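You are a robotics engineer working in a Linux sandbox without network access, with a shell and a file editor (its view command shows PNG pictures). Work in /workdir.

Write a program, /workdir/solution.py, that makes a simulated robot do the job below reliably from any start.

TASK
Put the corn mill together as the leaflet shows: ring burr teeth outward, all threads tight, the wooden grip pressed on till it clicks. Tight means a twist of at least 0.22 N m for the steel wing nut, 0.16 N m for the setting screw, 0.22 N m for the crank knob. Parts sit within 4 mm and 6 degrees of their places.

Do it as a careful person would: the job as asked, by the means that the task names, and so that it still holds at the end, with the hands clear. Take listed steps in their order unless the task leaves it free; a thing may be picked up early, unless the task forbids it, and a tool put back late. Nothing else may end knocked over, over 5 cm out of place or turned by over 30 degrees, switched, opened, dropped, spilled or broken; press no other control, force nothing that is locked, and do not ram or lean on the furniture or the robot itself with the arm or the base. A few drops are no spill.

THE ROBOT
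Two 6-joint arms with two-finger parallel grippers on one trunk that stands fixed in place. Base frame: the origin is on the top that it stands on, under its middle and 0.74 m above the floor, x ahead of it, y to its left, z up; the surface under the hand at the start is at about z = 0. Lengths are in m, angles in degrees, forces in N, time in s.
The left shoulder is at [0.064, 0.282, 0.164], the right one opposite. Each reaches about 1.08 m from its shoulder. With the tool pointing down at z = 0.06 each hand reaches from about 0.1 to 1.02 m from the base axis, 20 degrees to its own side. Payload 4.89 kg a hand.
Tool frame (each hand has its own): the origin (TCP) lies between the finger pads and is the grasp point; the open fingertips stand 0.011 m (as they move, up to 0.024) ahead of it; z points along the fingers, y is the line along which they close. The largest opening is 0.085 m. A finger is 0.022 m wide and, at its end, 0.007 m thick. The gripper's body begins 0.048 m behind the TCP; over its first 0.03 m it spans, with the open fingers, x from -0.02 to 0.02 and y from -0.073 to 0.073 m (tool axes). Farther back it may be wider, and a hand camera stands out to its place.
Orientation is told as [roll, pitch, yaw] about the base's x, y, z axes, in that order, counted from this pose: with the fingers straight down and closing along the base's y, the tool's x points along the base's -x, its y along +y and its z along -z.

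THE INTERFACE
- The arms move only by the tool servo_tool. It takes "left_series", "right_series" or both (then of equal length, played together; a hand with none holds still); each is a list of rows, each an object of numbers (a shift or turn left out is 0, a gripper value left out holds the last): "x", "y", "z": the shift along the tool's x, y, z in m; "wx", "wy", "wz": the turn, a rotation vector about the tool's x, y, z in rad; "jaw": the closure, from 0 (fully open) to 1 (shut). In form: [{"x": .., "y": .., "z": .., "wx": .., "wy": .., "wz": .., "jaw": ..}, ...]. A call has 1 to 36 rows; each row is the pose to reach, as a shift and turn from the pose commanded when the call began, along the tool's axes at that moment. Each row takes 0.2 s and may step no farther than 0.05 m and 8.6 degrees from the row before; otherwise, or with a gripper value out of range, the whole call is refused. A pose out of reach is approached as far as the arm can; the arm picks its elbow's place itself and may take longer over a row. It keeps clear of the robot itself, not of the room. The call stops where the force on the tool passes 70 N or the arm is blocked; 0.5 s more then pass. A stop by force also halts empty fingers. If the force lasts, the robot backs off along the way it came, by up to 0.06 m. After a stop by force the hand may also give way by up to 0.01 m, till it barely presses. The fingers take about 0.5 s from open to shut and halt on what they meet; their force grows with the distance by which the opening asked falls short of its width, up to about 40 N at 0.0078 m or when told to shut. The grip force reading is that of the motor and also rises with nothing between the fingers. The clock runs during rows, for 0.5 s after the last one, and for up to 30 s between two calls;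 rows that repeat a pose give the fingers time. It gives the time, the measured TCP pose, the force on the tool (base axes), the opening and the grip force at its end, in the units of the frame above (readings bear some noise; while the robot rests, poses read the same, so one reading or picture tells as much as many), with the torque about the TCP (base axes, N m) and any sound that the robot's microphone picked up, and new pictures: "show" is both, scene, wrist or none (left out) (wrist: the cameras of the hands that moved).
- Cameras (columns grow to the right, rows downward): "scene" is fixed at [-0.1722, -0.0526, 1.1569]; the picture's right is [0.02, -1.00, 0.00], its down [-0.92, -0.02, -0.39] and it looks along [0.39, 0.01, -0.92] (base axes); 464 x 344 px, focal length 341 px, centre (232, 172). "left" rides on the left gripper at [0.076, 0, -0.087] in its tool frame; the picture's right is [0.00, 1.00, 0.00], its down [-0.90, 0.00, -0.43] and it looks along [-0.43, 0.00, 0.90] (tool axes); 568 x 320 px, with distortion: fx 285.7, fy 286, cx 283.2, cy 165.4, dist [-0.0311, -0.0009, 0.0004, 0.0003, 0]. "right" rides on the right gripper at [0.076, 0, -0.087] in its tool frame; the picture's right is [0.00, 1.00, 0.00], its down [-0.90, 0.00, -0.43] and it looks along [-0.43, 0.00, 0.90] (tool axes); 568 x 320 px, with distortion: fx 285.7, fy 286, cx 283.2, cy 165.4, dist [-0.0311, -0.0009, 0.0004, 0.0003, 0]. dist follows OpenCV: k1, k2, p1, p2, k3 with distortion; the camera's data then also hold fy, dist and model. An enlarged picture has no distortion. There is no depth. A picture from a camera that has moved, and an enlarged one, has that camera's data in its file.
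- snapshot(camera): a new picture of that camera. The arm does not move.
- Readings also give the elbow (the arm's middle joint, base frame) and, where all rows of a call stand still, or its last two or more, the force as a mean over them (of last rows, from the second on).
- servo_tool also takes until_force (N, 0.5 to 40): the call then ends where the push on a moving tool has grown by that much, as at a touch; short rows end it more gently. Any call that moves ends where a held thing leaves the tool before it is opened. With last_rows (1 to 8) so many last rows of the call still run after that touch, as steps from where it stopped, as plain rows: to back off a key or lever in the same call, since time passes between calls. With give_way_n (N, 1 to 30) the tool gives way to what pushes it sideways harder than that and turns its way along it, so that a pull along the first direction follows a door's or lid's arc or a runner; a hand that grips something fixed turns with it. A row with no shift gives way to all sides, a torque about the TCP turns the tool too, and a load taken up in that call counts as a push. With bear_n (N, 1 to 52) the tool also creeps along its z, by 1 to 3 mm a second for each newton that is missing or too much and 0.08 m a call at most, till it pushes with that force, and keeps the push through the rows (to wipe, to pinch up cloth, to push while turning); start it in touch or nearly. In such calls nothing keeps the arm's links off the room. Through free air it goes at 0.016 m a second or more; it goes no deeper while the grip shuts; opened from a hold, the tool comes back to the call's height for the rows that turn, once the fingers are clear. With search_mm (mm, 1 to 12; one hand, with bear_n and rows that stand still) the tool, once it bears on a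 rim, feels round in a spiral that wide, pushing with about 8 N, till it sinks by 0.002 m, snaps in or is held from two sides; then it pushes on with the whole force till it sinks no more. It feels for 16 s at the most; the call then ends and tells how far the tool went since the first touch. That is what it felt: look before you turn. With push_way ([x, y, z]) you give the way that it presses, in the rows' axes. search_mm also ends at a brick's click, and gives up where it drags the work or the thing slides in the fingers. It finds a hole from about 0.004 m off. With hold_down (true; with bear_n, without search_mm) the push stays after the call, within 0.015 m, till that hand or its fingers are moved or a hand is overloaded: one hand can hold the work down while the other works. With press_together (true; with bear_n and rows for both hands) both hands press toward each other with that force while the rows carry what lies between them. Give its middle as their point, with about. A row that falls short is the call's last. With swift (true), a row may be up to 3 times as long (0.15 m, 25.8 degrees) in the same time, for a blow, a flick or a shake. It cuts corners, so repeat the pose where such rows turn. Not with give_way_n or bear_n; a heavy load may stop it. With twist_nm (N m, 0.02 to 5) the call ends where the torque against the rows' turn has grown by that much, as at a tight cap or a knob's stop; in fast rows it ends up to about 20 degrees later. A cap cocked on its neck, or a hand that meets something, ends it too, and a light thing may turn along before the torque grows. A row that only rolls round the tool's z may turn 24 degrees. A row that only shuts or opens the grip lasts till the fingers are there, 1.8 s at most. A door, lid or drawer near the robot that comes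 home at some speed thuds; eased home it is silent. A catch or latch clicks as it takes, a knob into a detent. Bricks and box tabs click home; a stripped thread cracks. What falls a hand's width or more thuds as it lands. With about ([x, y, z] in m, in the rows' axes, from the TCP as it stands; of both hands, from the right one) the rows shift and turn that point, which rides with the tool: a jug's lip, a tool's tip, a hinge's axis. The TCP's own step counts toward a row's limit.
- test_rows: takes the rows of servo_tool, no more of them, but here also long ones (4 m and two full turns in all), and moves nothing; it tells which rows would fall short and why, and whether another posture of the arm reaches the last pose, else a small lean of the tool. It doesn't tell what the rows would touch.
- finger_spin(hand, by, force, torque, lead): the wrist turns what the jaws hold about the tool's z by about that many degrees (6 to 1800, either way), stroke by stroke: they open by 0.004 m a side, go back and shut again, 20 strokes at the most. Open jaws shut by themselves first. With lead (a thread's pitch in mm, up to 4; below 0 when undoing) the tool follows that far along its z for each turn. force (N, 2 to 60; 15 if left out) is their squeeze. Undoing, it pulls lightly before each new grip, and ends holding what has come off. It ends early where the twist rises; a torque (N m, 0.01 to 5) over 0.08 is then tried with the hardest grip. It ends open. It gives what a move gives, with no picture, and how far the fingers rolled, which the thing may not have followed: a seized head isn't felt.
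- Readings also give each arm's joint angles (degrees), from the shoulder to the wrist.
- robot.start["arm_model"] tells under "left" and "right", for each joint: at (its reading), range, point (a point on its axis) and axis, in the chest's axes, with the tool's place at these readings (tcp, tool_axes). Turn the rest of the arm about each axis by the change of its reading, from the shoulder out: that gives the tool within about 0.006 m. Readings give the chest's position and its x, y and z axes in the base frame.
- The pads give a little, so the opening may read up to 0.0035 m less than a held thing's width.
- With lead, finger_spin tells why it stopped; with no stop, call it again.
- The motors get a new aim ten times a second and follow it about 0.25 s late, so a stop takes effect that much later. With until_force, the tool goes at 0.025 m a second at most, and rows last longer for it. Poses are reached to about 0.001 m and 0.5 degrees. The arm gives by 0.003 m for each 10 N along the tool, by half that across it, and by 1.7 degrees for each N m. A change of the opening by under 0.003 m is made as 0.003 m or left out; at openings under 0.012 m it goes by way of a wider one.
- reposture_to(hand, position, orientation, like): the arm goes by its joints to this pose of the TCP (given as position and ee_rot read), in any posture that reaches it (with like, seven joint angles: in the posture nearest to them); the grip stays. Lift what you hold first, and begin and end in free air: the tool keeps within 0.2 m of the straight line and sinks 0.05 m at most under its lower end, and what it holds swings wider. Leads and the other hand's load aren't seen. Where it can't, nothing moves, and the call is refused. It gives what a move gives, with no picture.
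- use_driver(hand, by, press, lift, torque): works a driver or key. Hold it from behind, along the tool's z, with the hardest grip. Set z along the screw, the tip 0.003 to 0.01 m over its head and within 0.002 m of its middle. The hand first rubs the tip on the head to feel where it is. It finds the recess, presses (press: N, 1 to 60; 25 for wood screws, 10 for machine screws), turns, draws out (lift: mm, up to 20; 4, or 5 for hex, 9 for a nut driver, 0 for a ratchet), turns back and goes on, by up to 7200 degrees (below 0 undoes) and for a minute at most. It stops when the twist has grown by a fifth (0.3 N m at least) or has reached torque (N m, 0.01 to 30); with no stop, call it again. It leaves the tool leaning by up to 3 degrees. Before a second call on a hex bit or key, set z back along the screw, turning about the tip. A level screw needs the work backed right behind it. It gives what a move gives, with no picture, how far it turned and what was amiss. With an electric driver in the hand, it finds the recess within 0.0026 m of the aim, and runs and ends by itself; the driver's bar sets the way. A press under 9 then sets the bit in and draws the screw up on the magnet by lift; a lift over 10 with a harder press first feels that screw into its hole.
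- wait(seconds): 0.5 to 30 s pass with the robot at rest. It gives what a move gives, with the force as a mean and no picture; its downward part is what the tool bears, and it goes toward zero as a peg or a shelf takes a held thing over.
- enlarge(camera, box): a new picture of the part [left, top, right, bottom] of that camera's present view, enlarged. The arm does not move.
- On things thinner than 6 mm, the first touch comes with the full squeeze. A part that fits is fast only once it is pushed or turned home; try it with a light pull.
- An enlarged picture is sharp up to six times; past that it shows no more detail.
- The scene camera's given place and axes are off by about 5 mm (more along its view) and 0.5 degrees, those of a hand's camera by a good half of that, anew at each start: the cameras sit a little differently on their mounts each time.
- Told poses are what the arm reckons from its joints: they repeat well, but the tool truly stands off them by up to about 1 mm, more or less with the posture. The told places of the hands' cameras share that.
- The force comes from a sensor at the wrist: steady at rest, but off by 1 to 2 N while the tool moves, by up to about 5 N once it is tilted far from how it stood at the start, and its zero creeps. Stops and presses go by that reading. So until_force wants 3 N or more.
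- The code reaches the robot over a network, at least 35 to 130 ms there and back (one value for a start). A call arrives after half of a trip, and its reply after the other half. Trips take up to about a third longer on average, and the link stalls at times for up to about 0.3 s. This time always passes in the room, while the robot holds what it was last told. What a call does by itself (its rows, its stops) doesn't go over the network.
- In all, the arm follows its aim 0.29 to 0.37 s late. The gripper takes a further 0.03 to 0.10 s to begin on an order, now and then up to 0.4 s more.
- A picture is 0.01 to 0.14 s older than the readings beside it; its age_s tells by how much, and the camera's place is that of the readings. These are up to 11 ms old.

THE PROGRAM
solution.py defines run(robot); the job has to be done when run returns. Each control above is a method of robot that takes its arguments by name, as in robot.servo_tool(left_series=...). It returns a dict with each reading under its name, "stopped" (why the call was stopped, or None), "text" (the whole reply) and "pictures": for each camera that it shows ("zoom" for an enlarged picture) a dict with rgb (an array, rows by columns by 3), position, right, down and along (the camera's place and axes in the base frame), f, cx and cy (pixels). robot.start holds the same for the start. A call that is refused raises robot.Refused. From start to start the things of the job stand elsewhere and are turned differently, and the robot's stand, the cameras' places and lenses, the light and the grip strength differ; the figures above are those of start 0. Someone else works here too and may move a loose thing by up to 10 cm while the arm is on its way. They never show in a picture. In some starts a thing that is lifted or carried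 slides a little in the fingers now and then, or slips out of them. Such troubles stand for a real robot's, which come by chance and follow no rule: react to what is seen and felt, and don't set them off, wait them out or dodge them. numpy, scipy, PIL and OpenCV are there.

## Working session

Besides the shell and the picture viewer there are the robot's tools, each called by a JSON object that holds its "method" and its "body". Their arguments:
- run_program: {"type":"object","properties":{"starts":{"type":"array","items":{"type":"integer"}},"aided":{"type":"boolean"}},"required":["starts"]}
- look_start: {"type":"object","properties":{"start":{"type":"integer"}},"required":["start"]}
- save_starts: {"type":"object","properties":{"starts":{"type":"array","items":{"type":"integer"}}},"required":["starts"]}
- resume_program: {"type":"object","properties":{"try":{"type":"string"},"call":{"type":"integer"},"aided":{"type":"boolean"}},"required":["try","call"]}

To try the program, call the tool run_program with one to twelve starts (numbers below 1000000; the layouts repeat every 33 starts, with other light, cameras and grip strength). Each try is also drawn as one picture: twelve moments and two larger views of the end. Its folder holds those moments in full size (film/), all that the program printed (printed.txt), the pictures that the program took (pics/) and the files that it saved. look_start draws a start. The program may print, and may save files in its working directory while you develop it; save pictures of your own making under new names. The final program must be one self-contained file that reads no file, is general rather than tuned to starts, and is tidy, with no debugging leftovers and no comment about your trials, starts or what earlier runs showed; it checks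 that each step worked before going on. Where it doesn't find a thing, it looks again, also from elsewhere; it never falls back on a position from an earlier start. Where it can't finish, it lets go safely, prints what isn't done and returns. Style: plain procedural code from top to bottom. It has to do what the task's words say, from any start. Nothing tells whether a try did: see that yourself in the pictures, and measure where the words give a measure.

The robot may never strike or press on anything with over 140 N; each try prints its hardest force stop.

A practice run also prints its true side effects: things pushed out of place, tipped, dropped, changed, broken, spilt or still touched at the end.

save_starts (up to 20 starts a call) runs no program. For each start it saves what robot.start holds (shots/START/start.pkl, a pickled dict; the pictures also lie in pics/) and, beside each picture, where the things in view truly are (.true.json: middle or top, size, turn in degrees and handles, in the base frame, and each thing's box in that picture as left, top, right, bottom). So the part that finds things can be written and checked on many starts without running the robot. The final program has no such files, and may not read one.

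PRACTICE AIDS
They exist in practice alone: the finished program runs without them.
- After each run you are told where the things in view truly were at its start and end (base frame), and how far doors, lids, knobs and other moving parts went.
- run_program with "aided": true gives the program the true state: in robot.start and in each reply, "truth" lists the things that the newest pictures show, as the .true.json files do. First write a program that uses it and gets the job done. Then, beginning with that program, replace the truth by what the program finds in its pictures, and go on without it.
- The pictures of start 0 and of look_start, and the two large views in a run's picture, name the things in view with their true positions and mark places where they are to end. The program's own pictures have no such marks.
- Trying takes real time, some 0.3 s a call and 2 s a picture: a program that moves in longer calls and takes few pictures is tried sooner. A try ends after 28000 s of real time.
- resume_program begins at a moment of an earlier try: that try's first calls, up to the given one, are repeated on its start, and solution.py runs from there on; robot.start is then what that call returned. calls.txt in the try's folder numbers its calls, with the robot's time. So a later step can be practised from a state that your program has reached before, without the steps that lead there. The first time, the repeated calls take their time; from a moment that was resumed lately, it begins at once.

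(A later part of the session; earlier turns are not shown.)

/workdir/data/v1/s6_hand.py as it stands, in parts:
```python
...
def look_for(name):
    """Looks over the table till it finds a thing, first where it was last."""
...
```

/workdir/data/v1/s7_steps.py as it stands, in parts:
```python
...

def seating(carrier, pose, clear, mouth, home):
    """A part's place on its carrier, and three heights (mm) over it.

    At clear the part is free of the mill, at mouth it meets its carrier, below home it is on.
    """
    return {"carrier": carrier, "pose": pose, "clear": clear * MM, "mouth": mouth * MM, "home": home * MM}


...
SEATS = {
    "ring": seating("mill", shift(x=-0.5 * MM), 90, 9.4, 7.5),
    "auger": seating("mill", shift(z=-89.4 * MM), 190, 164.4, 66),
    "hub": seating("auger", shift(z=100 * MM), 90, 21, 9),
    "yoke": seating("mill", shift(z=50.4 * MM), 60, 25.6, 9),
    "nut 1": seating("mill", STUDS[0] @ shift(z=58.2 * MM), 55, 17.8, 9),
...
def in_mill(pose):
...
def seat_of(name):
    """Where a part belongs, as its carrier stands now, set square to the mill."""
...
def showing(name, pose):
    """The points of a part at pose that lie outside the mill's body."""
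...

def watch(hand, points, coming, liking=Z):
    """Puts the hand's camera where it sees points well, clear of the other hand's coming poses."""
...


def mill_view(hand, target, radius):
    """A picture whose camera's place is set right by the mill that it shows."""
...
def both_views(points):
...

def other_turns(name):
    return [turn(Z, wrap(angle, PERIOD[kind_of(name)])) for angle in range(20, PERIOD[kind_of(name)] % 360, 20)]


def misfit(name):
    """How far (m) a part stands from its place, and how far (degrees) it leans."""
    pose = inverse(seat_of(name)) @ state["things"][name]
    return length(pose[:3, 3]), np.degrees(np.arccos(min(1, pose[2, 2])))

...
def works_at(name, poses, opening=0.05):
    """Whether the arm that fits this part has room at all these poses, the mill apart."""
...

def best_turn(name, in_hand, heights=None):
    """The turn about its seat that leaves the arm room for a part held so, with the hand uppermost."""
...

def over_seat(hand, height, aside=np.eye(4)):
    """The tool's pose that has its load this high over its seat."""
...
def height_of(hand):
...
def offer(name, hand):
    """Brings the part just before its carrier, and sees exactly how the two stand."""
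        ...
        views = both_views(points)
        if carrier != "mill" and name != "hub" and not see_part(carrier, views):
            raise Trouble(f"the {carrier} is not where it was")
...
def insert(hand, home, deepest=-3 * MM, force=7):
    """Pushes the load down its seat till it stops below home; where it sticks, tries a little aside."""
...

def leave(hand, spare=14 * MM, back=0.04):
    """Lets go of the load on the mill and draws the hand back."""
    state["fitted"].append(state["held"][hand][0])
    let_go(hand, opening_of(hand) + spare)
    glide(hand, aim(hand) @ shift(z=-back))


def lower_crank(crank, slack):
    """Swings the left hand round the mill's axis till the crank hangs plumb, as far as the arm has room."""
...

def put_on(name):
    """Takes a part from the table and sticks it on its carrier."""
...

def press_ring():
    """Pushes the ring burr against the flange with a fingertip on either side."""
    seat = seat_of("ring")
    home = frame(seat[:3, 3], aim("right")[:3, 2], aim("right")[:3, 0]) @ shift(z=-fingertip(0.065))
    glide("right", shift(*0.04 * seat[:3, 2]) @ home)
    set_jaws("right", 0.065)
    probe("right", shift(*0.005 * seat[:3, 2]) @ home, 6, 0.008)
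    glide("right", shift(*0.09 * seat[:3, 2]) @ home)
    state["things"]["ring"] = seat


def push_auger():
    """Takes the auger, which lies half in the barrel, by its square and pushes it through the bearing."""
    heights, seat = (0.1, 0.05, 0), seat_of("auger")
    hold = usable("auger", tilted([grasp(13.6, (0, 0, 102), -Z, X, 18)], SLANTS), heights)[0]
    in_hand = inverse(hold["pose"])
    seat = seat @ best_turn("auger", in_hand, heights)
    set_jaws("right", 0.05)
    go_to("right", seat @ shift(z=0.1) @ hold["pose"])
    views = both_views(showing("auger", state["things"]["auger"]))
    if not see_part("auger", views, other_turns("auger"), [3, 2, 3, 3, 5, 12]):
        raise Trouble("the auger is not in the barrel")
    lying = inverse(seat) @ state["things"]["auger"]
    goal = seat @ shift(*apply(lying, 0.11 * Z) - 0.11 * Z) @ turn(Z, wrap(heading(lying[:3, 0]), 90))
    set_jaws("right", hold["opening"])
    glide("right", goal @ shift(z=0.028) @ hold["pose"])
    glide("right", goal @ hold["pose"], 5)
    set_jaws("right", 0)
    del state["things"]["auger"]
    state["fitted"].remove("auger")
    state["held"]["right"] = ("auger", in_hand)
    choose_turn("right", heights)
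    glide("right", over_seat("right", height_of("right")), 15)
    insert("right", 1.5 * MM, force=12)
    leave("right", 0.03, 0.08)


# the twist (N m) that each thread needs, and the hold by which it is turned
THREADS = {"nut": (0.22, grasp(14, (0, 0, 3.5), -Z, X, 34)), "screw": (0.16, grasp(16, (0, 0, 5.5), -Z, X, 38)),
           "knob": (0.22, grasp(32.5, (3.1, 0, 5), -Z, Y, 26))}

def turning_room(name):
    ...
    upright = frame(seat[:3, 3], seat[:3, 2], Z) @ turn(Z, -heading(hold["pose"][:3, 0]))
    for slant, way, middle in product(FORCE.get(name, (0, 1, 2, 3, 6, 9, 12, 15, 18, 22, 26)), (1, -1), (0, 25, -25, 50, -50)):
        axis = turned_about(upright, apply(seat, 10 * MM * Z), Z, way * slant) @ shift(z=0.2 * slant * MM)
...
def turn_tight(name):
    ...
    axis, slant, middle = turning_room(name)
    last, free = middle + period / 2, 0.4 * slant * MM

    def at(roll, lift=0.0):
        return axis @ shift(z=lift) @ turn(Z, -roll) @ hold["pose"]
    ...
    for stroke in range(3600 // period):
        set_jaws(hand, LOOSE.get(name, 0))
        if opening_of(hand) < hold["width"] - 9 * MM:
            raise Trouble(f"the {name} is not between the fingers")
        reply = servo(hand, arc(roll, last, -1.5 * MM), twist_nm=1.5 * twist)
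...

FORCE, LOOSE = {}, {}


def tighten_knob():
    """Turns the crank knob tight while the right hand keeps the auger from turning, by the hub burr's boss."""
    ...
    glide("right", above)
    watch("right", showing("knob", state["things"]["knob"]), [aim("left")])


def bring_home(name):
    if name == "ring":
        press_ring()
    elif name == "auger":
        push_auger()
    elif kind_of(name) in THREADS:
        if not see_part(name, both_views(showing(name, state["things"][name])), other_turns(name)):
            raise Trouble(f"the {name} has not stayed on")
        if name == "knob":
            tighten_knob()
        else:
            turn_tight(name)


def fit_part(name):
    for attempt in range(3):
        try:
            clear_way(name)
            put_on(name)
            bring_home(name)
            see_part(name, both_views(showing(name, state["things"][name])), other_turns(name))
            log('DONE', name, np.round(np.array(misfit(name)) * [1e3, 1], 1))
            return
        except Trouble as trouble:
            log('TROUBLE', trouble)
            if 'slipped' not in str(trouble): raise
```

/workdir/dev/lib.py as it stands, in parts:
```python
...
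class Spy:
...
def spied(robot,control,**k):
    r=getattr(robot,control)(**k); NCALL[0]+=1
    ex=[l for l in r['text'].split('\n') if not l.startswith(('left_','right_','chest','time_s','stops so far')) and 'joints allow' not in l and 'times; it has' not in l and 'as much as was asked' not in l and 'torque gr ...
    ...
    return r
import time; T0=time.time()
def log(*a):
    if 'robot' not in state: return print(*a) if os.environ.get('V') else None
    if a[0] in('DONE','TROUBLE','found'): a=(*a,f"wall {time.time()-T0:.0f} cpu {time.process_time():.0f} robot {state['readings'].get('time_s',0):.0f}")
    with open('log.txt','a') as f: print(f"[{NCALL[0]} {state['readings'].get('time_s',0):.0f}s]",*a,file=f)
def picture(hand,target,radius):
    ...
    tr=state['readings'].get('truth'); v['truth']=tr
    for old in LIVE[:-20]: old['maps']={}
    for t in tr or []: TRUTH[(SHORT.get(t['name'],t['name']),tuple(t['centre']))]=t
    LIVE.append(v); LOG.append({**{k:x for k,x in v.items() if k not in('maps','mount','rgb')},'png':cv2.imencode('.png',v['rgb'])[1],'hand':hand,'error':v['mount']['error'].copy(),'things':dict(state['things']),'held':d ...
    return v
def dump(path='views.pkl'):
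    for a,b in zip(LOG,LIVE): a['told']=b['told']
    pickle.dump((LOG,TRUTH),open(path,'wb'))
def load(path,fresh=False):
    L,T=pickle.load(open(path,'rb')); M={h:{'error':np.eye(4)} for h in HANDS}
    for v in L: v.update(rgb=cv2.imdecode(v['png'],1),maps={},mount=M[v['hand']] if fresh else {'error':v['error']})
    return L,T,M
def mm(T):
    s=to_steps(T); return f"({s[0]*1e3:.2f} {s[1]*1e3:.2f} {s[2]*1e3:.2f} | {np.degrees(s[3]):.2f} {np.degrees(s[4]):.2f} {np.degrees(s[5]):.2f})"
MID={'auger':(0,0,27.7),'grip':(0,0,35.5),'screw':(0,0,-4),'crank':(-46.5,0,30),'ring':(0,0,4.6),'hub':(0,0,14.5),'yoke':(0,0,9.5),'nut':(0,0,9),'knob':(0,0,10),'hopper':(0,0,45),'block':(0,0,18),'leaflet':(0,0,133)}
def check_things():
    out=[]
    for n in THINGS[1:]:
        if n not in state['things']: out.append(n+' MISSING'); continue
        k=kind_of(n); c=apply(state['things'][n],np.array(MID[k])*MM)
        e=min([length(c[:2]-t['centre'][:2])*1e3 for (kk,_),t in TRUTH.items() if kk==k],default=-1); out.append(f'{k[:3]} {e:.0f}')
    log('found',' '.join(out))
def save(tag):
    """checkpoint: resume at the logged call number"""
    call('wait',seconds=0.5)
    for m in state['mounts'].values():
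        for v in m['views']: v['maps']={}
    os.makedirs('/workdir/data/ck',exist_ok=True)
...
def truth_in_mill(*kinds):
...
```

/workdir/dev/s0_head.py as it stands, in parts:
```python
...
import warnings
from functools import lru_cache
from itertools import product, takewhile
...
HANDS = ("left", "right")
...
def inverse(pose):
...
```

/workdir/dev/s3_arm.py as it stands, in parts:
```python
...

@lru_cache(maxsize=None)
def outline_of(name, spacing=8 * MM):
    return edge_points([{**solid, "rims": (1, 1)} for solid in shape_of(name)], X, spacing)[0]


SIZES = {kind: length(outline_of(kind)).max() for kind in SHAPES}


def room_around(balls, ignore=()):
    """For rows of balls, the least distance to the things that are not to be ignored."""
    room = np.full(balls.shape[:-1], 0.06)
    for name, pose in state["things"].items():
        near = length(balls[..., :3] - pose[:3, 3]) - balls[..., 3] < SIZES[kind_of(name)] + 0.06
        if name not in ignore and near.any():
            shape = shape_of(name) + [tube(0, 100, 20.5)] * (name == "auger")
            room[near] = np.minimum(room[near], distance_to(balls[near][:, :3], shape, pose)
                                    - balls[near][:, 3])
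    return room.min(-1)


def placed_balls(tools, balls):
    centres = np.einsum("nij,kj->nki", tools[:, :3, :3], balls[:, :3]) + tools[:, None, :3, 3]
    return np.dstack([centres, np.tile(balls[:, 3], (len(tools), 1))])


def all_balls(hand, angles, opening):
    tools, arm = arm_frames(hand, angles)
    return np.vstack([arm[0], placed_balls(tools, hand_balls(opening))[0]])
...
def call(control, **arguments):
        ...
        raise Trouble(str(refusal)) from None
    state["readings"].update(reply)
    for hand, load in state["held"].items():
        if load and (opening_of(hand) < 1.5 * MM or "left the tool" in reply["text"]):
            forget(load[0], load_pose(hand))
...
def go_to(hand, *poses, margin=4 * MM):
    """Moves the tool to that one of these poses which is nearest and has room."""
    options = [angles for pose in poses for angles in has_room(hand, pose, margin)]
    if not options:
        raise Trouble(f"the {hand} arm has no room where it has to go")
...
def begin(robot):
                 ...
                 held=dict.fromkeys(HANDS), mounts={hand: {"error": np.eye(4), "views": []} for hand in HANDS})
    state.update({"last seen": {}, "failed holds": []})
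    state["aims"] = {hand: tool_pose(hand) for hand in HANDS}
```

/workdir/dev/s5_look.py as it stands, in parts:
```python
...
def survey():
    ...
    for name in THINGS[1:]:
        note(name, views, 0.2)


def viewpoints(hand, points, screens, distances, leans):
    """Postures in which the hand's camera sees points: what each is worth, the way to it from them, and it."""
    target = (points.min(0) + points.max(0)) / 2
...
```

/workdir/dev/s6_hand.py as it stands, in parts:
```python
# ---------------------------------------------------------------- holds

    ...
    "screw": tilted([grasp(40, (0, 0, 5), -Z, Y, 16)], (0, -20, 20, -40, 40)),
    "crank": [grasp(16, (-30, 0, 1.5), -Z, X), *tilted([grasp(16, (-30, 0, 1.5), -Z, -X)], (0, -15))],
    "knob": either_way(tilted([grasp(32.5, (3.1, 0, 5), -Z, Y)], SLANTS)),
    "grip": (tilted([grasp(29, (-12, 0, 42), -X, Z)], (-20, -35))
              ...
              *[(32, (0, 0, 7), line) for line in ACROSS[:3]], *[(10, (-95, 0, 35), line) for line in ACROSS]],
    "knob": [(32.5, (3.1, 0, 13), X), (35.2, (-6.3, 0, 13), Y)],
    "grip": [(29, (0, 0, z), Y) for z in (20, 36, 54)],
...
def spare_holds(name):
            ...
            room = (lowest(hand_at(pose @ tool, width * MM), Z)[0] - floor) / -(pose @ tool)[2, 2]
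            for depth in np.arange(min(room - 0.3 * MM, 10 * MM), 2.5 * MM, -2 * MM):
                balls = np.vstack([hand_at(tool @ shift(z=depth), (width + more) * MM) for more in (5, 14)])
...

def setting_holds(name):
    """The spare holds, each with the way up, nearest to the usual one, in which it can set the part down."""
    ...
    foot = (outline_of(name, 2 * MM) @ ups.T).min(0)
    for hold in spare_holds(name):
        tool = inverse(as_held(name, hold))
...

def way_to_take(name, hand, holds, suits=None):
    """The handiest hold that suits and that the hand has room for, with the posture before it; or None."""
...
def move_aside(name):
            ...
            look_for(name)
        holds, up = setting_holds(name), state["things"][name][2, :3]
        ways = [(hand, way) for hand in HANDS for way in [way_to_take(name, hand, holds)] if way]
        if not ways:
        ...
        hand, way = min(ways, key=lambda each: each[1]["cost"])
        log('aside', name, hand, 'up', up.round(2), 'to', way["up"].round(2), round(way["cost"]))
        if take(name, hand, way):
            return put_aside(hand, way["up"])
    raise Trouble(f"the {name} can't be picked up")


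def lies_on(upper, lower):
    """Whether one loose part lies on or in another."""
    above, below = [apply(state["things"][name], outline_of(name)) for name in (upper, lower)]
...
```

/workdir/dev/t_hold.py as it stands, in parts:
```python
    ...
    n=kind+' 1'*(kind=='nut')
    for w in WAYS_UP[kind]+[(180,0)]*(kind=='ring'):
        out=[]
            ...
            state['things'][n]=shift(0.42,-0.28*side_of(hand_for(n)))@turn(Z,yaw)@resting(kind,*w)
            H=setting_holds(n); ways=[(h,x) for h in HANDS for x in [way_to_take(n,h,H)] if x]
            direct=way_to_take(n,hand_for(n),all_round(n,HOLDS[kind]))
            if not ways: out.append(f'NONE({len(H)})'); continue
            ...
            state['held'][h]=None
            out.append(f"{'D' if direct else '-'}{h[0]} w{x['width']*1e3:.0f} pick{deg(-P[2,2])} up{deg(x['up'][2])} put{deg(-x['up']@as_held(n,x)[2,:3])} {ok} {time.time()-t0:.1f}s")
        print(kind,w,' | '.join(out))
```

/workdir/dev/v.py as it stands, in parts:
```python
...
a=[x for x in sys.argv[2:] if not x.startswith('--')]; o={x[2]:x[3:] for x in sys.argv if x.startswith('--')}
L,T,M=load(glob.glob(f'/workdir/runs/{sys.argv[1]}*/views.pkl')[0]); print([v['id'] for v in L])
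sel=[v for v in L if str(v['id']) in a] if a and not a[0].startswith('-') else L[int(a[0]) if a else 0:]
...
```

```bash
cd /workdir/dev && python - <<'E'
s=open('s6_hand.py').read()
a=s.index('def setting_holds'); b=s.index('    for hold in spare_holds(name):')
s=s[:a]+'''def ways_to_set_down(kind):
    """Ways up from which a part settles to rest, and how far each leaves it from its usual one or lets it tip."""
    points = outline_of(kind, 2 * MM) - outline_of(kind, 2 * MM).mean(0)
    for (tilt, toward), spin, way in product(WAYS_UP[kind] + [(180, 0)] * (kind == "ring"),
                                             range(0, 360, PERIOD[kind] if PERIOD[kind] > 90 else 15),
                                             range(0, 360, 45)):
        falls = np.array([0, 10, 20, 35, 45])
        ups = apply(turn(Z, toward + spin) @ turn(Y, tilt) @ turn(Z, way),
                    np.outer(np.sin(np.radians(falls)), X) + np.outer(np.cos(np.radians(falls)), Z))
        rising = np.cumprod(np.diff(-(points @ ups.T).min(0)) > 0)
        for index in range(max(1, rising.sum())):
            yield ups[index], 10 * abs(tilt - WAYS_UP[kind][0][0]) + 15 * falls[index]


def setting_holds(name):
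    """The spare holds, each with the best way up in which it can set the part down."""
    ups, costs = map(np.array, zip(*ways_to_set_down(kind_of(name))))
    foot, holds = (outline_of(name, 2 * MM) @ ups.T).min(0), []
'''+s[b:]
s=s.replace("2.5 * MM, -2 * MM)","2 * MM, -2 * MM)")
s=s.replace('"knob": [(32.5, (3.1, 0, 13), X), (35.2, (-6.3, 0, 13), Y)]','"knob": [(32.5, (3.1, 0, 13), X), (35.2, (-6.3, 0, 11), Y), (35.2, (-6.3, 0, 15), Y)]')
open('s6_hand.py','w').write(s)

s=open('s7_steps.py').read()
def swap(start,end,new):
    global s
    a=s.index(start); b=s.index(end,a) if end else len(s); s=s[:a]+new+s[b:]
swap('def watch(','def mill_view','''def watch(hand, points, coming=(), liking=Z):
    """Puts the hand's camera where it sees points well, clear of the other hand's coming poses."""
    coming = [*coming, aim(other(hand))]
    taken = np.vstack([all_balls(other(hand), min(postures(other(hand), pose), default=joints(other(hand)),
                                                  key=lambda angles: effort_to(other(hand), angles)), 0.06)
                       for pose in coming])
    screens = placed(["mill", "leaflet"]) + [(finger_shape(0.035), coming[0])]
    other_way = unit((coming[0] @ CAMERA)[:3, 3] - points.mean(0))
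    options = viewpoints(hand, points, screens, (0.24, 0.3, 0.36), (15, 35, 55, 70))
    options.sort(key=lambda option: -option[0] - option[1] @ liking - length(np.cross(option[1], other_way)))
    if opening_of(hand) < 0.08:
        set_jaws(hand, WIDE_OPEN)
    for _, _, angles in options:
        if (ball_gaps(all_balls(hand, angles, WIDE_OPEN), taken) > 0.04
                and clearance(hand, angles, WIDE_OPEN)[0] > 0.02):
            return travel(hand, angles)
    raise Trouble(f"the {hand} hand has no place to watch from")


''')
swap('def other_turns','def misfit','''def other_turns(name):
    """The turns about its axis by which a part on the mill may differ from how it was last seen."""
    period = PERIOD[kind_of(name)]
    angles = {"crank": range(-48, 49, 4), "yoke": ()}.get(name, range(20, period, 20))
    return [turn(Z, wrap(angle, period)) for angle in angles]


''')
swap('def best_turn','def over_seat','''def best_turn(name, in_hand, heights=None, first=0.0):
    """The turn about its seat that leaves the arm room for a part held so, with the hand uppermost."""
    heights = heights or (SEATS[name]["clear"], SEATS[name]["home"] - 0.01)
    liking = Z + 0.02 * X - 0.05 * side_of(hand_for(name)) * Y
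    options = []
    for angle in first + np.arange(0, 360, {"auger": 90, "hub": 90, "yoke": 180, "crank": 90}.get(name, 15)):
        seat = seat_of(name) @ turn(Z, angle)
        tools = [tool_for(seat @ shift(z=height), in_hand) for height in heights]
        between_studs, down_or_away = abs(tools[0][2, 1]) > 0.99, seat[2, 0] > seat[0, 0]
        if {"ring": between_studs, "crank": down_or_away}.get(name, True):
            options.append((-apply(tools[0], (0.04, 0, -0.2)) @ liking, angle, tools))
    for _, angle, tools in sorted(options):
        cramped = kind_of(name) in THREADS and room_around(hand_at(tools[-1], 0.04)[None], [name]) < 0
        if not cramped and works_at(name, tools):
            return turn(Z, angle)


def choose_turn(hand):
    state["turn"] = best_turn(*state["held"][hand])
    if state["turn"] is None:
        raise Trouble(f"the arm has no room with the {state['held'][hand][0]} as it is held")


''')
s=s.replace('''if carrier != "mill" and name != "hub" and not see_part(carrier, views):''','''if name in ("screw", "crank", "grip") and not see_part(carrier, views):''')
swap('def leave(','def lower_crank','''def leave(hand, spare=14 * MM, back=0.04):
    """Lets go of the load on the mill and draws the hand back."""
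    state["fitted"].add(state["held"][hand][0])
    let_go(hand, spare)
    glide(hand, aim(hand) @ shift(z=-back))


''')
swap('def put_on(','# ------','''def fetch(name, hand):
    """Takes a part by a hold that will do to put it on; where there is none, first moves or rights the part."""
    kind = kind_of(name)
    for _ in range(8):
        if name not in state["things"]:
            look_for(name)
        clear_way(name)
        holds = all_round(name, HOLDS[kind]) + (spare_holds(name) if kind in THREADS else [])
        way = way_to_take(name, hand, holds, lambda hold: best_turn(name, inverse(hold["pose"])) is not None)
        if way is None:
            move_aside(name)
        elif take(name, hand, way):
            return
    raise Trouble(f"the {name} can't be picked up")


def put_on(name):
    """Takes a part from the table and sticks it on its carrier."""
    hand, home = hand_for(name), SEATS[name]["home"]
    fetch(name, hand)
    offer(name, hand)
    if name == "auger":
        insert(hand, home, home - 4 * MM, 10)
        probe(hand, shift(z=-3 * MM) @ aim(hand), 4)
    else:
        insert(hand, home, force=4 if name == "ring" else 7)
    if name == "crank":
        lower_crank(load_pose(hand), 25)
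    if name == "grip":
        lower_crank(state["things"]["crank"], 2)
    leave(hand, back=0.08 if name == "auger" else 0.04)


''')
swap('def press_ring','# the twist','''def press_ring():
    """Pushes the ring burr against the flange with a fingertip on either side."""
    seat = seat_of("ring")
    presses = [seat @ frame((0, 0, 0), hold["pose"][:3, 2], hold["pose"][:3, 0]) @ shift(z=-fingertip(0.065))
               for hold in turned(HOLDS["ring"], [90])]
    go_to("right", *[shift(*0.045 * seat[:3, 2]) @ press for press in presses])
    before = aim("right")
    set_jaws("right", 0.065)
    probe("right", shift(*-0.04 * seat[:3, 2]) @ before, 6, 0.008)
    glide("right", shift(*0.045 * seat[:3, 2]) @ before)
    state["things"]["ring"] = seat


def push_auger():
    """Takes the auger, which lies half in the barrel, by its square and pushes it through the bearing."""
    def square_hold(roll):
        for hold in tilted([grasp(13.6, (0, 0, 102), -Z, X, 18)], SLANTS):
            state["turn"] = best_turn("auger", inverse(hold["pose"]), (0.1, 0.05, 0), roll)
            if state["turn"] is not None:
                return hold, seat_of("auger") @ state["turn"]
        raise Trouble("the arm has no room to push the auger in")

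    hold, seat = square_hold(0)
    set_jaws("right", 0.05)
    go_to("right", seat @ shift(z=0.1) @ hold["pose"])
    views = both_views(showing("auger", state["things"]["auger"]))
    if not see_part("auger", views, other_turns("auger"), [3, 2, 3, 3, 5, 12]):
        raise Trouble("the auger is not in the barrel")
    hold, seat = square_hold(wrap(heading(in_mill(state["things"]["auger"])[:3, 0]), 90))
    goal = seat @ shift(*apply(inverse(seat) @ state["things"]["auger"], 0.11 * Z) - 0.11 * Z)
    set_jaws("right", hold["opening"])
    go_to("right", goal @ shift(z=0.03) @ hold["pose"])
    glide("right", goal @ hold["pose"], 5)
    set_jaws("right", 0)
    forget("auger", state["things"]["auger"])
    state["held"]["right"] = ("auger", inverse(hold["pose"]))
    glide("right", over_seat("right", height_of("right")), 15)
    insert("right", 1.5 * MM, force=12)
    leave("right", 0.03, 0.08)


def press_grip():
    """Pushes on the end of the wooden grip with the shut fingertips till it clicks."""
    seat = frame(seat_of("grip")[:3, 3], seat_of("grip")[:3, 2], Z)
    presses = [seat @ frame((0, 0, 0), apply(turn(Y, slope), -Z), X) @ shift(x=-11 * MM, z=-fingertip(0))
               for slope in (35, 50, 65)]
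    set_jaws("left", 0)
    go_to("left", *[shift(*0.105 * seat[:3, 2]) @ press for press in presses
                    if works_at("grip", [shift(*0.07 * seat[:3, 2]) @ press], 0)])
    before = aim("left")
    state["clicks"] = 0
    for force in (25, 25, 15):
        probe("left", shift(*-0.055 * seat[:3, 2]) @ before, force, 0.008)
        log('press', mm(inverse(before) @ tool_pose('left')), reading('left', 'force'), state["clicks"])
        if state["clicks"]:
            break
    probe("left", before, 40)
    state["things"]["grip"] = seat


''')
s=s.replace('''FORCE.get(name, (0, 1, 2, 3, 6, 9, 12, 15, 18, 22, 26))''','''(0, 1, 2, 3, 6, 9, 12, 15, 18, 22, 26)''').replace("LOOSE.get(name, 0)","0").replace("FORCE, LOOSE = {}, {}\n\n\n","")
s=s.replace('''    last, free = middle + period / 2, 0.4 * slant * MM
''','''    last, free = middle + period / 2, 0.4 * slant * MM
    log('turning', name, slant, middle)
''')
s=s.replace('''        if opening_of(hand) < hold["width"] - 9 * MM:
''','''        if opening_of(hand) < 0.6 * hold["width"]:
            forget(name, shift(z=-AXIS_HEIGHT) @ axis)
''')
s=s.replace('''    watch("right", showing("knob", state["things"]["knob"]), [aim("left")])
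''','''    watch("right", showing("crank", state["things"]["crank"]), liking=0.3 * Z + Y)
''')
swap('def bring_home',None,'''def bring_home(name):
    if name == "ring":
        press_ring()
    elif name == "auger":
        push_auger()
    elif name == "grip":
        press_grip()
    elif kind_of(name) in THREADS:
        if not is_seen(name):
            raise Trouble(f"the {name} has not stayed on")
        if name == "knob":
            tighten_knob()
        else:
            turn_tight(name)


# ---------------------------------------------------------------- the job

def is_seen(name):
    """Fits a part on the mill to pictures from where the hands are; tells whether it is there."""
    slides = [shift(z=slide * MM) for slide in (-6, 6, 12)]
    return see_part(name, both_views(showing(name, state["things"][name])), other_turns(name) + slides)


def near_seat(name, pose):
    """How high a part at pose stands over its seat, if it is in line with that."""
    offset = (inverse(seat_of(name)) @ pose)[:3, 3]
    return offset[2] if length(offset[:2]) < 0.015 else np.inf


def is_on(name):
    """Looks with both cameras whether a part that was last on its carrier is still there."""
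    pose = state["things"].get(name, state["last seen"].get(name))
    if pose is None or near_seat(name, pose) > SEATS[name]["mouth"]:
        return False
    state["things"][name] = pose
    state["fitted"].add(name)
    for hand in (hand_for(name), other(hand_for(name))):
        watch(hand, showing(name, pose), liking=0.5 * Z + pose[:3, 2])
    if not is_seen(name):
        forget(name, pose)
    return name in state["fitted"]


def free_hands():
    """After a mishap: leaves on the mill what is on, puts other loads on the table, and draws the hands back."""
    for hand in HANDS:
        state["aims"][hand] = tool_pose(hand)
        if not state["held"][hand]:
            if clearance(hand, joints(hand), opening_of(hand), ignore=HANDS)[0] < 0.01:
                set_jaws(hand, opening_of(hand) + 16 * MM)
                probe(hand, aim(hand) @ shift(z=-0.04), 20)
            continue
        name = state["held"][hand][0]
        height = near_seat(name, load_pose(hand)) if SEATS[name]["carrier"] in ("mill", *state["fitted"]) else np.inf
        if height < SEATS[name]["home"] + 5 * MM * (name == "auger"):
            leave(hand)
            continue
        if height < SEATS[name]["clear"]:
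            probe(hand, shift(*(SEATS[name]["clear"] - height) * seat_of(name)[:3, 2]) @ aim(hand), 25)
        park(other(hand))
        put_aside(hand, best_way_up(name, inverse(state["held"][hand][1]), opening_of(hand))[0])
        forget(name, state["things"][name])


def fit_part(name):
    """Puts a part on, brings it home and sees that it sits; after a mishap, tries again from where things are."""
    for attempt in range(10):
        try:
            if attempt:
                free_hands()
            if not is_on(name):
                if name == "grip" and not is_on("crank"):
                    raise Trouble("the crank is not to be seen")
                put_on(name)
            bring_home(name)
            if not is_seen(name) or misfit(name)[0] > SEATS[name]["slack"]:
                raise Trouble(f"the {name} does not sit in its place")
            log('DONE', name, np.round(np.array(misfit(name)) * [1e3, 1], 1))
            return
        except Trouble as trouble:
            log('TROUBLE', trouble)
            print(f"{name}, attempt {attempt + 1}: {trouble}")
    raise Trouble(f"the {name} could not be fitted")


def run(robot):
    begin(robot)
    to_do = list(SEATS)
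    try:
        survey()
        log_things()
        while to_do:
            fit_part(to_do[0])
            to_do.pop(0)
    except Trouble as trouble:
        log('TROUBLE', trouble)
        print(f"Stopped, as {trouble}. Not done: {', '.join(to_do)}.")
    try:
        free_hands()
        for hand in HANDS:
            park(hand)
    except Trouble as trouble:
        print(f"The arms are not back at rest, as {trouble}.")
''')
s=s.replace('''def seating(carrier, pose, clear, mouth, home):
    """A part's place on its carrier, and three heights (mm) over it.

    At clear the part is free of the mill, at mouth it meets its carrier, below home it is on.
    """
    return {"carrier": carrier, "pose": pose, "clear": clear * MM, "mouth": mouth * MM, "home": home * MM}''','''def seating(carrier, pose, clear, mouth, home, slack=3.5):
    """A part's place on its carrier, and four heights (mm) over it.

    At clear the part is free of the mill, at mouth it meets its carrier, below home it is on.
    Within slack its step is done; the hub burr and the yoke are drawn home later, by the threads.
    """
    return {"carrier": carrier, "pose": pose, "clear": clear * MM, "mouth": mouth * MM, "home": home * MM,
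            "slack": slack * MM}''')
s=s.replace("90, 21, 9)","90, 21, 9, 9)").replace("60, 25.6, 9)","60, 25.6, 9, 9)")
import re
s=re.sub(r"; truth_in_mill\(kind_of\(name\)\)","",s)
open('s7_steps.py','w').write(s)

s=open('s6_hand.py').read()
swap('def ways_to_set_down','def way_to_take','''@lru_cache(maxsize=None)
def ways_to_set_down(kind):
    """Ways up from which a part settles to rest; how far each leaves it from the usual one or lets it tip;
    and how far the part reaches down in each."""
    points, falls, ups, costs = outline_of(kind, 2 * MM), np.array([0, 10, 20, 35, 45]), [], []
    for (tilt, toward), spin, way in product(WAYS_UP[kind] + [(180, 0)] * (kind == "ring"),
                                             range(0, 360, PERIOD[kind] if PERIOD[kind] > 90 else 15),
                                             range(0, 360, 45)):
        leaning = apply(turn(Z, toward + spin) @ turn(Y, tilt) @ turn(Z, way),
                        np.outer(np.sin(np.radians(falls)), X) + np.outer(np.cos(np.radians(falls)), Z))
        heights = -((points - points.mean(0)) @ leaning.T).min(0)
        count = max(1, np.cumprod(np.diff(heights) > 0).sum())
        ups += list(leaning[:count])
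        costs += list(10 * abs(tilt - WAYS_UP[kind][0][0]) + 15 * falls[:count])
    return np.array(ups), np.array(costs), (points @ np.transpose(ups)).min(0)


def best_way_up(name, tool, width):
    """The best way up in which a tool, at this pose in a part's frame, can set it down; and how bad that is."""
    ups, costs, foot = ways_to_set_down(kind_of(name))
    balls = np.vstack([hand_at(tool, width + more) for more in (0, 14 * MM)]) * [1, 1, 1, 1.15]
    steepness = -ups @ tool[:3, 2]
    costs = costs + 300 * (1 - steepness) + 5000 * (steepness < 0.48) + 1e6 * (foot - MM - lowest(balls, ups)).clip(0)
    return ups[costs.argmin()], costs.min()


''')
s=s.replace('''        holds, up = setting_holds(name), state["things"][name][2, :3]
''','''        holds = spare_holds(name)
        for hold in holds:
            hold["up"], cost = best_way_up(name, inverse(as_held(name, hold)), hold["width"])
            hold["cost"] += cost
''').replace("'up', up.round(2), 'to'","'up', state['things'][name][2, :3].round(2), 'to'")
s=s.replace('''"crank": [grasp(16, (-30, 0, 1.5), -Z, X), *tilted([grasp(16, (-30, 0, 1.5), -Z, -X)], (0, -15))],''','''"crank": [grasp(16, (-30, 0, 1.5), -Z, X),
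              *tilted([{**grasp(16, (-30, 0, 1.5), -Z, -X), "cost": 1000}], (0, -15))],''')
open('s6_hand.py','w').write(s)
s=open('s3_arm.py').read()
s=s.replace('''    state["readings"].update(reply)
''','''    state["readings"].update(reply)
    state["clicks"] += "click" in reply["text"]
''').replace('"failed holds": []}','"failed holds": [], "clicks": 0}')
open('s3_arm.py','w').write(s)
s=open('lib.py').read()
s=s.replace("def save(tag):","log_things=check_things\ndef save(tag):")
s+='''
_see_part=see_part; _see_load=see_load
def see_part(name,*a,**k):
    r=_see_part(name,*a,**k); truth_in_mill(kind_of(name)); return r
def see_load(hand,*a):
    truth_in_mill(kind_of(state['held'][hand][0])); return _see_load(hand,*a)
_run=run
def run(robot):
    import traceback
    try: _run(Spy(robot))
    except Exception: log('CRASH',traceback.format_exc())
    finally: dump()
def print(*a,**k):
    import builtins
    if 'robot' not in state or 'file' in k: builtins.print(*a,**k)
'''
s=s.replace("    r=getattr(robot,control)(**k); NCALL[0]+=1","    if time.time()-T0>LIMIT[0]: raise RuntimeError('dev time limit')\n    r=getattr(robot,control)(**k); NCALL[0]+=1").replace("import time; T0=time.time()","import time; T0=time.time(); LIMIT=[4200]")
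s=s.replace("for old in LIVE[:-20]: old['maps']={}","for old in LIVE[:-14]: old['maps']={}")
open('lib.py','w').write(s)
s=open('t_hold.py').read()
s=s.replace("H=setting_holds(n);","H=[{**h,'up':u,'cost':h['cost']+c} for h in spare_holds(n) for u,c in [best_way_up(n,inverse(as_held(n,h)),h['width'])]];")
s=s.replace("direct=way_to_take(n,hand_for(n),all_round(n,HOLDS[kind]))","direct=way_to_take(n,hand_for(n),all_round(n,HOLDS[kind])+(spare_holds(n) if kind in THREADS else []),lambda hold: best_turn(n, inverse(hold['pose'])) is not None)")
s=s.replace("'D' if direct else '-'","'D%d/%d '%(deg(-direct['pose'][2,2]),direct['width']*1e3) if direct else '-'")
s=s.replace("    for w in WAYS","    for m in takewhile(lambda m:m!=n,SEATS): state['things'][m]=seat_of(m); state['fitted'].add(m)\n    for w in WAYS")
open('t_hold.py','w').write(s)
E
python t_hold.py ring,hub,yoke,nut,screw,crank,knob,grip,hopper
```

```text
ring (0, 0) D0/21 r w21 pick0 up0 put0  0.3s | D0/21 r w21 pick0 up0 put0  0.2s | D0/21 r w21 pick0 up0 put0  0.2s
ring (90, 0) -r w9 pick0 up35 put55  0.3s | -r w21 pick45 up10 put35  0.2s | -r w21 pick45 up10 put35  0.3s
ring (180, 0) -r w21 pick60 up90 put30  0.4s | -r w21 pick60 up90 put30  0.4s | -r w21 pick60 up90 put30  0.4s
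hub (0, 0) D0/30 r w30 pick0 up0 put0  0.4s | D0/30 r w30 pick0 up0 put0  0.3s | D0/30 r w30 pick0 up0 put0  0.3s
hub (147, 0) -r w7 pick30 up35 put55  0.8s | -r w7 pick30 up35 put55  0.2s | -r w7 pick30 up35 put55  0.2s
hub (180, 0) -r w7 pick63 up35 put55  0.3s | -r w7 pick63 up35 put55  0.2s | -r w7 pick63 up35 put55  0.3s
yoke (0, 0) D0/28 r w28 pick0 up0 put0  0.1s | D0/28 r w28 pick0 up0 put0  0.1s | D0/28 r w28 pick0 up0 put0  0.1s
yoke (104, 0) -r w8 pick20 up35 put60  0.1s | -r w8 pick20 up35 put60  0.1s | -r w8 pick20 up35 put60  0.1s
yoke (180, 0) -r w28 pick15 up118 put59  0.1s | -r w28 pick15 up118 put59  0.2s | -r w28 pick15 up118 put59  0.2s
nut (0, 0) D0/34 r w34 pick0 up0 put0  0.2s | D0/34 r w34 pick0 up0 put0  0.2s | D0/34 r w34 pick0 up0 put0  0.2s
nut (94, 72) D94/34 r w34 pick15 up20 put60  0.1s | D94/34 r w34 pick60 up10 put25  0.1s | D94/34 r w34 pick60 up10 put25  0.1s
nut (94, 108) D94/34 r w34 pick15 up20 put60  0.2s | D94/34 r w34 pick60 up10 put25  0.1s | D94/34 r w34 pick15 up20 put60  0.1s
nut (119, 90) D119/34 r w34 pick0 up119 put0  0.1s | D119/34 r w34 pick0 up119 put0  0.1s | D119/34 r w34 pick0 up119 put0  0.1s
nut (180, 0) D150/14 r w34 pick60 up104 put16  3.9s | D150/14 r w34 pick60 up104 put16  3.8s | D150/14 r w34 pick60 up104 put16  4.1s
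screw (90, 90) D90/40 r w7 pick0 up90 put0  0.3s | D90/40 r w40 pick0 up90 put0  0.2s | D90/40 r w7 pick0 up90 put0  0.4s
screw (90, 70) D90/40 r w40 pick3 up90 put3  0.1s | D90/40 r w40 pick3 up90 put3  0.2s | D90/40 r w40 pick3 up90 put3  0.1s
screw (90, 110) D90/40 r w40 pick3 up90 put3  0.2s | D90/40 r w40 pick3 up90 put3  0.1s | D90/40 r w40 pick3 up90 put3  0.1s
screw (106, 90) D106/40 r w40 pick0 up90 put16  0.5s | D106/40 r w40 pick0 up90 put16  0.4s | D106/40 r w40 pick0 up90 put16  0.6s
screw (0, 0) D0/40 r w40 pick60 up80 put20  0.6s | D0/40 r w40 pick60 up80 put20  0.6s | D0/40 r w7 pick60 up97 put37  0.7s
crank (0, 0) D0/16 l w16 pick0 up0 put0  0.1s | D0/16 l w16 pick0 up0 put0  0.1s | D0/16 l w16 pick0 up0 put0  0.1s
crank (90, 89) -l w10 pick1 up35 put55  0.1s | -l w10 pick45 up0 put45  0.2s | -l w10 pick30 up0 put60  0.1s
crank (90, -89) -l w8 pick15 up35 put60  0.1s | -l w10 pick30 up0 put60  0.1s | -l w10 pick30 up0 put60  0.1s
crank (156, 180) -l w10 pick60 up35 put61  0.2s | -l w10 pick50 up90 put45  0.2s | -l w10 pick60 up35 put61  0.2s
knob (0, 0) D0/32 l w32 pick0 up0 put0  0.3s | D0/32 l w32 pick0 up0 put0  0.2s | D0/32 l w32 pick0 up0 put0  0.2s
knob (56, 0) D56/35 l w35 pick0 up0 put56  0.1s | D56/35 l w35 pick0 up0 put56  0.1s | D56/35 l w35 pick0 up0 put56  0.1s
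knob (90, 0) D90/35 l w35 pick15 up20 put55  0.2s | D90/35 l w35 pick45 up10 put35  0.1s | D90/35 l w35 pick45 up10 put35  0.1s
knob (180, 0) D135/35 l w35 pick30 up110 put40  9.1s | D135/35 l w35 pick30 up110 put40  8.9s | D135/35 l w35 pick30 up110 put40  9.0s
grip (90, 0) D70/29 l w29 pick0 up90 put0  0.2s | D70/29 l w29 pick0 up90 put0  0.2s | D70/29 l w29 pick0 up90 put0  0.2s
hopper (0, 0) D0/3 l w4 pick0 up0 put0  0.4s | D0/3 l w4 pick0 up0 put0  0.3s | D0/3 l w4 pick0 up0 put0  0.3s
hopper (64, 0) D0/3 l w4 pick30 up0 put46  0.7s | D0/3 l w4 pick30 up0 put34  0.2s | D0/3 l w4 pick30 up0 put34  0.2s
hopper (180, 0) -l w45 pick60 up64 put56  0.3s | -l w45 pick60 up64 put56  0.3s | -l w45 pick60 up64 put56  0.3s
```

```bash
cd /workdir/dev && python - <<'E'
def edit(f,*pairs):
    s=open(f).read()
    for a,b in pairs:
        assert a in s,(f,a); s=s.replace(a,b)
    open(f,'w').write(s)
edit('s7_steps.py',('''        holds = all_round(name, HOLDS[kind]) + (spare_holds(name) if kind in THREADS else [])
''','''        holds = all_round(name, HOLDS[kind])
        if kind in THREADS:
            holds += [hold for hold in spare_holds(name) if hold["pose"][2, 2] < 0.49]
'''),
('''    try:
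        free_hands()
        for hand in HANDS:
            park(hand)
    except Trouble as trouble:
        print(f"The arms are not back at rest, as {trouble}.")
''','''    with suppress(Trouble):
        free_hands()
    for hand in HANDS:
        with suppress(Trouble):
            if state["held"][hand]:
                set_down(hand, aim(hand)[2, 3])
            park(hand)
'''))
edit('s0_head.py',("from functools","from contextlib import suppress\nfrom functools"))
edit('s5_look.py',('''        note(name, views, 0.2)

''','''        note(name, views, 0.2)
    # which face of the ring burr is up can only be told from close by
    forget("ring", state["things"].get("ring", state["things"]["mill"]))

'''))
edit('s6_hand.py',('''            return put_aside(hand, way["up"])
''','''            put_aside(hand, way["up"])
            if all(abs(np.degrees(np.arccos(way["up"][2])) - tilt) > 2 for tilt, _ in WAYS_UP[kind_of(name)]):
                forget(name, state["things"][name])
                look_for(name)
            return
'''))
edit('s3_arm.py',('''    options = [angles for pose in poses for angles in has_room(hand, pose, margin)]
''','''    poses = [levelled(pose, pose[:3, 3]) if abs(pose[2, 2]) < 0.02 else pose for pose in poses]
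    options = [angles for pose in poses for angles in has_room(hand, pose, margin)]
'''))
s=open('lib.py').read()
a=s.index("    for old in LIVE[:-14]"); b=s.index('def mm(')
s=s[:a]+'''    for t in tr or []: TRUTH[(SHORT.get(t['name'],t['name']),tuple(t['centre']))]=t
    LIVE.append((v,{'hand':hand,'error':v['mount']['error'].copy(),'things':dict(state['things']),'held':dict(state['held']),'fitted':set(state['fitted']),'tool':tool_pose(hand),'joints':{h:joints(h) for h in HANDS}}))
    dump(2)
    return v
def dump(keep=0):
    while len(LIVE)>keep:
        v,ex=LIVE.pop(0)
        with open('views2.pkl','ab') as f: pickle.dump({**{k:x for k,x in v.items() if k not in('maps','mount','rgb')},'png':cv2.imencode('.png',v['rgb'])[1],**ex},f)
def load(path,fresh=False):
    M={h:{'error':np.eye(4)} for h in HANDS}
    if '/' not in path:
        L=[]; T={}
        with open(f'/workdir/runs/{path}/views2.pkl','rb') as f:
            while f.peek(1): L.append(pickle.load(f))
    else: L,T=pickle.load(open(path,'rb'))
    for v in L: v.update(rgb=cv2.imdecode(v['png'],1),maps={},mount=M[v['hand']] if fresh else {'error':v['error']})
    return L,T,M
def edit(f,*pairs):
    s=open('/workdir/dev/'+f).read()
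    for a,b in pairs:
        assert s.count(a)>=1,(f,a); s=s.replace(a,b)
    open('/workdir/dev/'+f,'w').write(s)
def swap(f,start,end,new):
    s=open('/workdir/dev/'+f).read(); a=s.index(start); b=s.index(end,a+1) if end else len(s); open('/workdir/dev/'+f,'w').write(s[:a]+new+s[b:])
'''+s[b:]
s=s.replace("cpu {time.process_time():.0f}","cpu {time.process_time():.0f} MB {__import__('resource').getrusage(0).ru_maxrss//1024}")
open('lib.py','w').write(s)
edit('v.py',("load(glob.glob(f'/workdir/runs/{sys.argv[1]}*/views.pkl')[0]); print([v['id'] for v in L])","load(sys.argv[1])\nif 'l' in o: print([v['id'] for v in L])"))
E
cat > ed.py <<'E'
def edit(f,*pairs):
    s=open('/workdir/dev/'+f).read()
    for a,b in pairs:
        assert s.count(a)>=1,(f,a); s=s.replace(a,b)
    open('/workdir/dev/'+f,'w').write(s)
def swap(f,start,end,new):
    s=open('/workdir/dev/'+f).read(); a=s.index(start); b=s.index(end,a+1) if end else len(s); open('/workdir/dev/'+f,'w').write(s[:a]+new+s[b:])
E
cat > ../build.py <<'E'
"""builds the self-contained program: build.py [out]"""
import glob,re,sys
s=''.join(open(f).read().strip('\n')+'\n\n\n' for f in sorted(glob.glob('/workdir/dev/s[0-9]*_*.py')))
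s='\n'.join(l for l in s.split('\n') if not re.match(r'\s*log(_\w+)?\(',l)).rstrip('\n')+'\n'
compile(s,'s','exec'); open(sys.argv[1] if sys.argv[1:] else '/workdir/solution.py','w').write(s)
E
cat > ../data/sol_dev.py <<'E'
import sys; sys.path.insert(0,'/workdir/dev')
from lib import run
E
cp ../data/sol_dev.py ../solution.py; python ../build.py /tmp/full.py; python -m pyflakes /tmp/full.py 2>&1 | head; python - <<'E'
import ast,builtins
t=ast.parse(open('/tmp/full.py').read())
defs={n.id for n in ast.walk(t) if isinstance(n,ast.Name) and isinstance(n.ctx,ast.Store)}|{n.name for n in ast.walk(t) if isinstance(n,(ast.FunctionDef,ast.ClassDef,ast.ExceptHandler))}|{n.arg for n in ast.walk(t) if isinstance(n,ast.arg)}|{(a.asname or a.name) for n in ast.walk(t) if isinstance(n,(ast.Import,ast.ImportFrom)) for a in n.names}
used={n.id for n in ast.walk(t) if isinstance(n,ast.Name) and isinstance(n.ctx,ast.Load)}
print('undefined',used-defs-set(dir(builtins))); print('unused',defs-used)
E
```

```text
python3.13: No module named pyflakes
undefined set()
unused {'run', '_', 'stroke'}
```

```bash
cd /workdir/dev && python - <<'E'
from ed import *
edit('s5_look.py',('''    forget("ring", state["things"].get("ring", state["things"]["mill"]))
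''','''    if "ring" in state["things"]:
        forget("ring", state["things"]["ring"])
'''))
E
```

```text
(no output)
```

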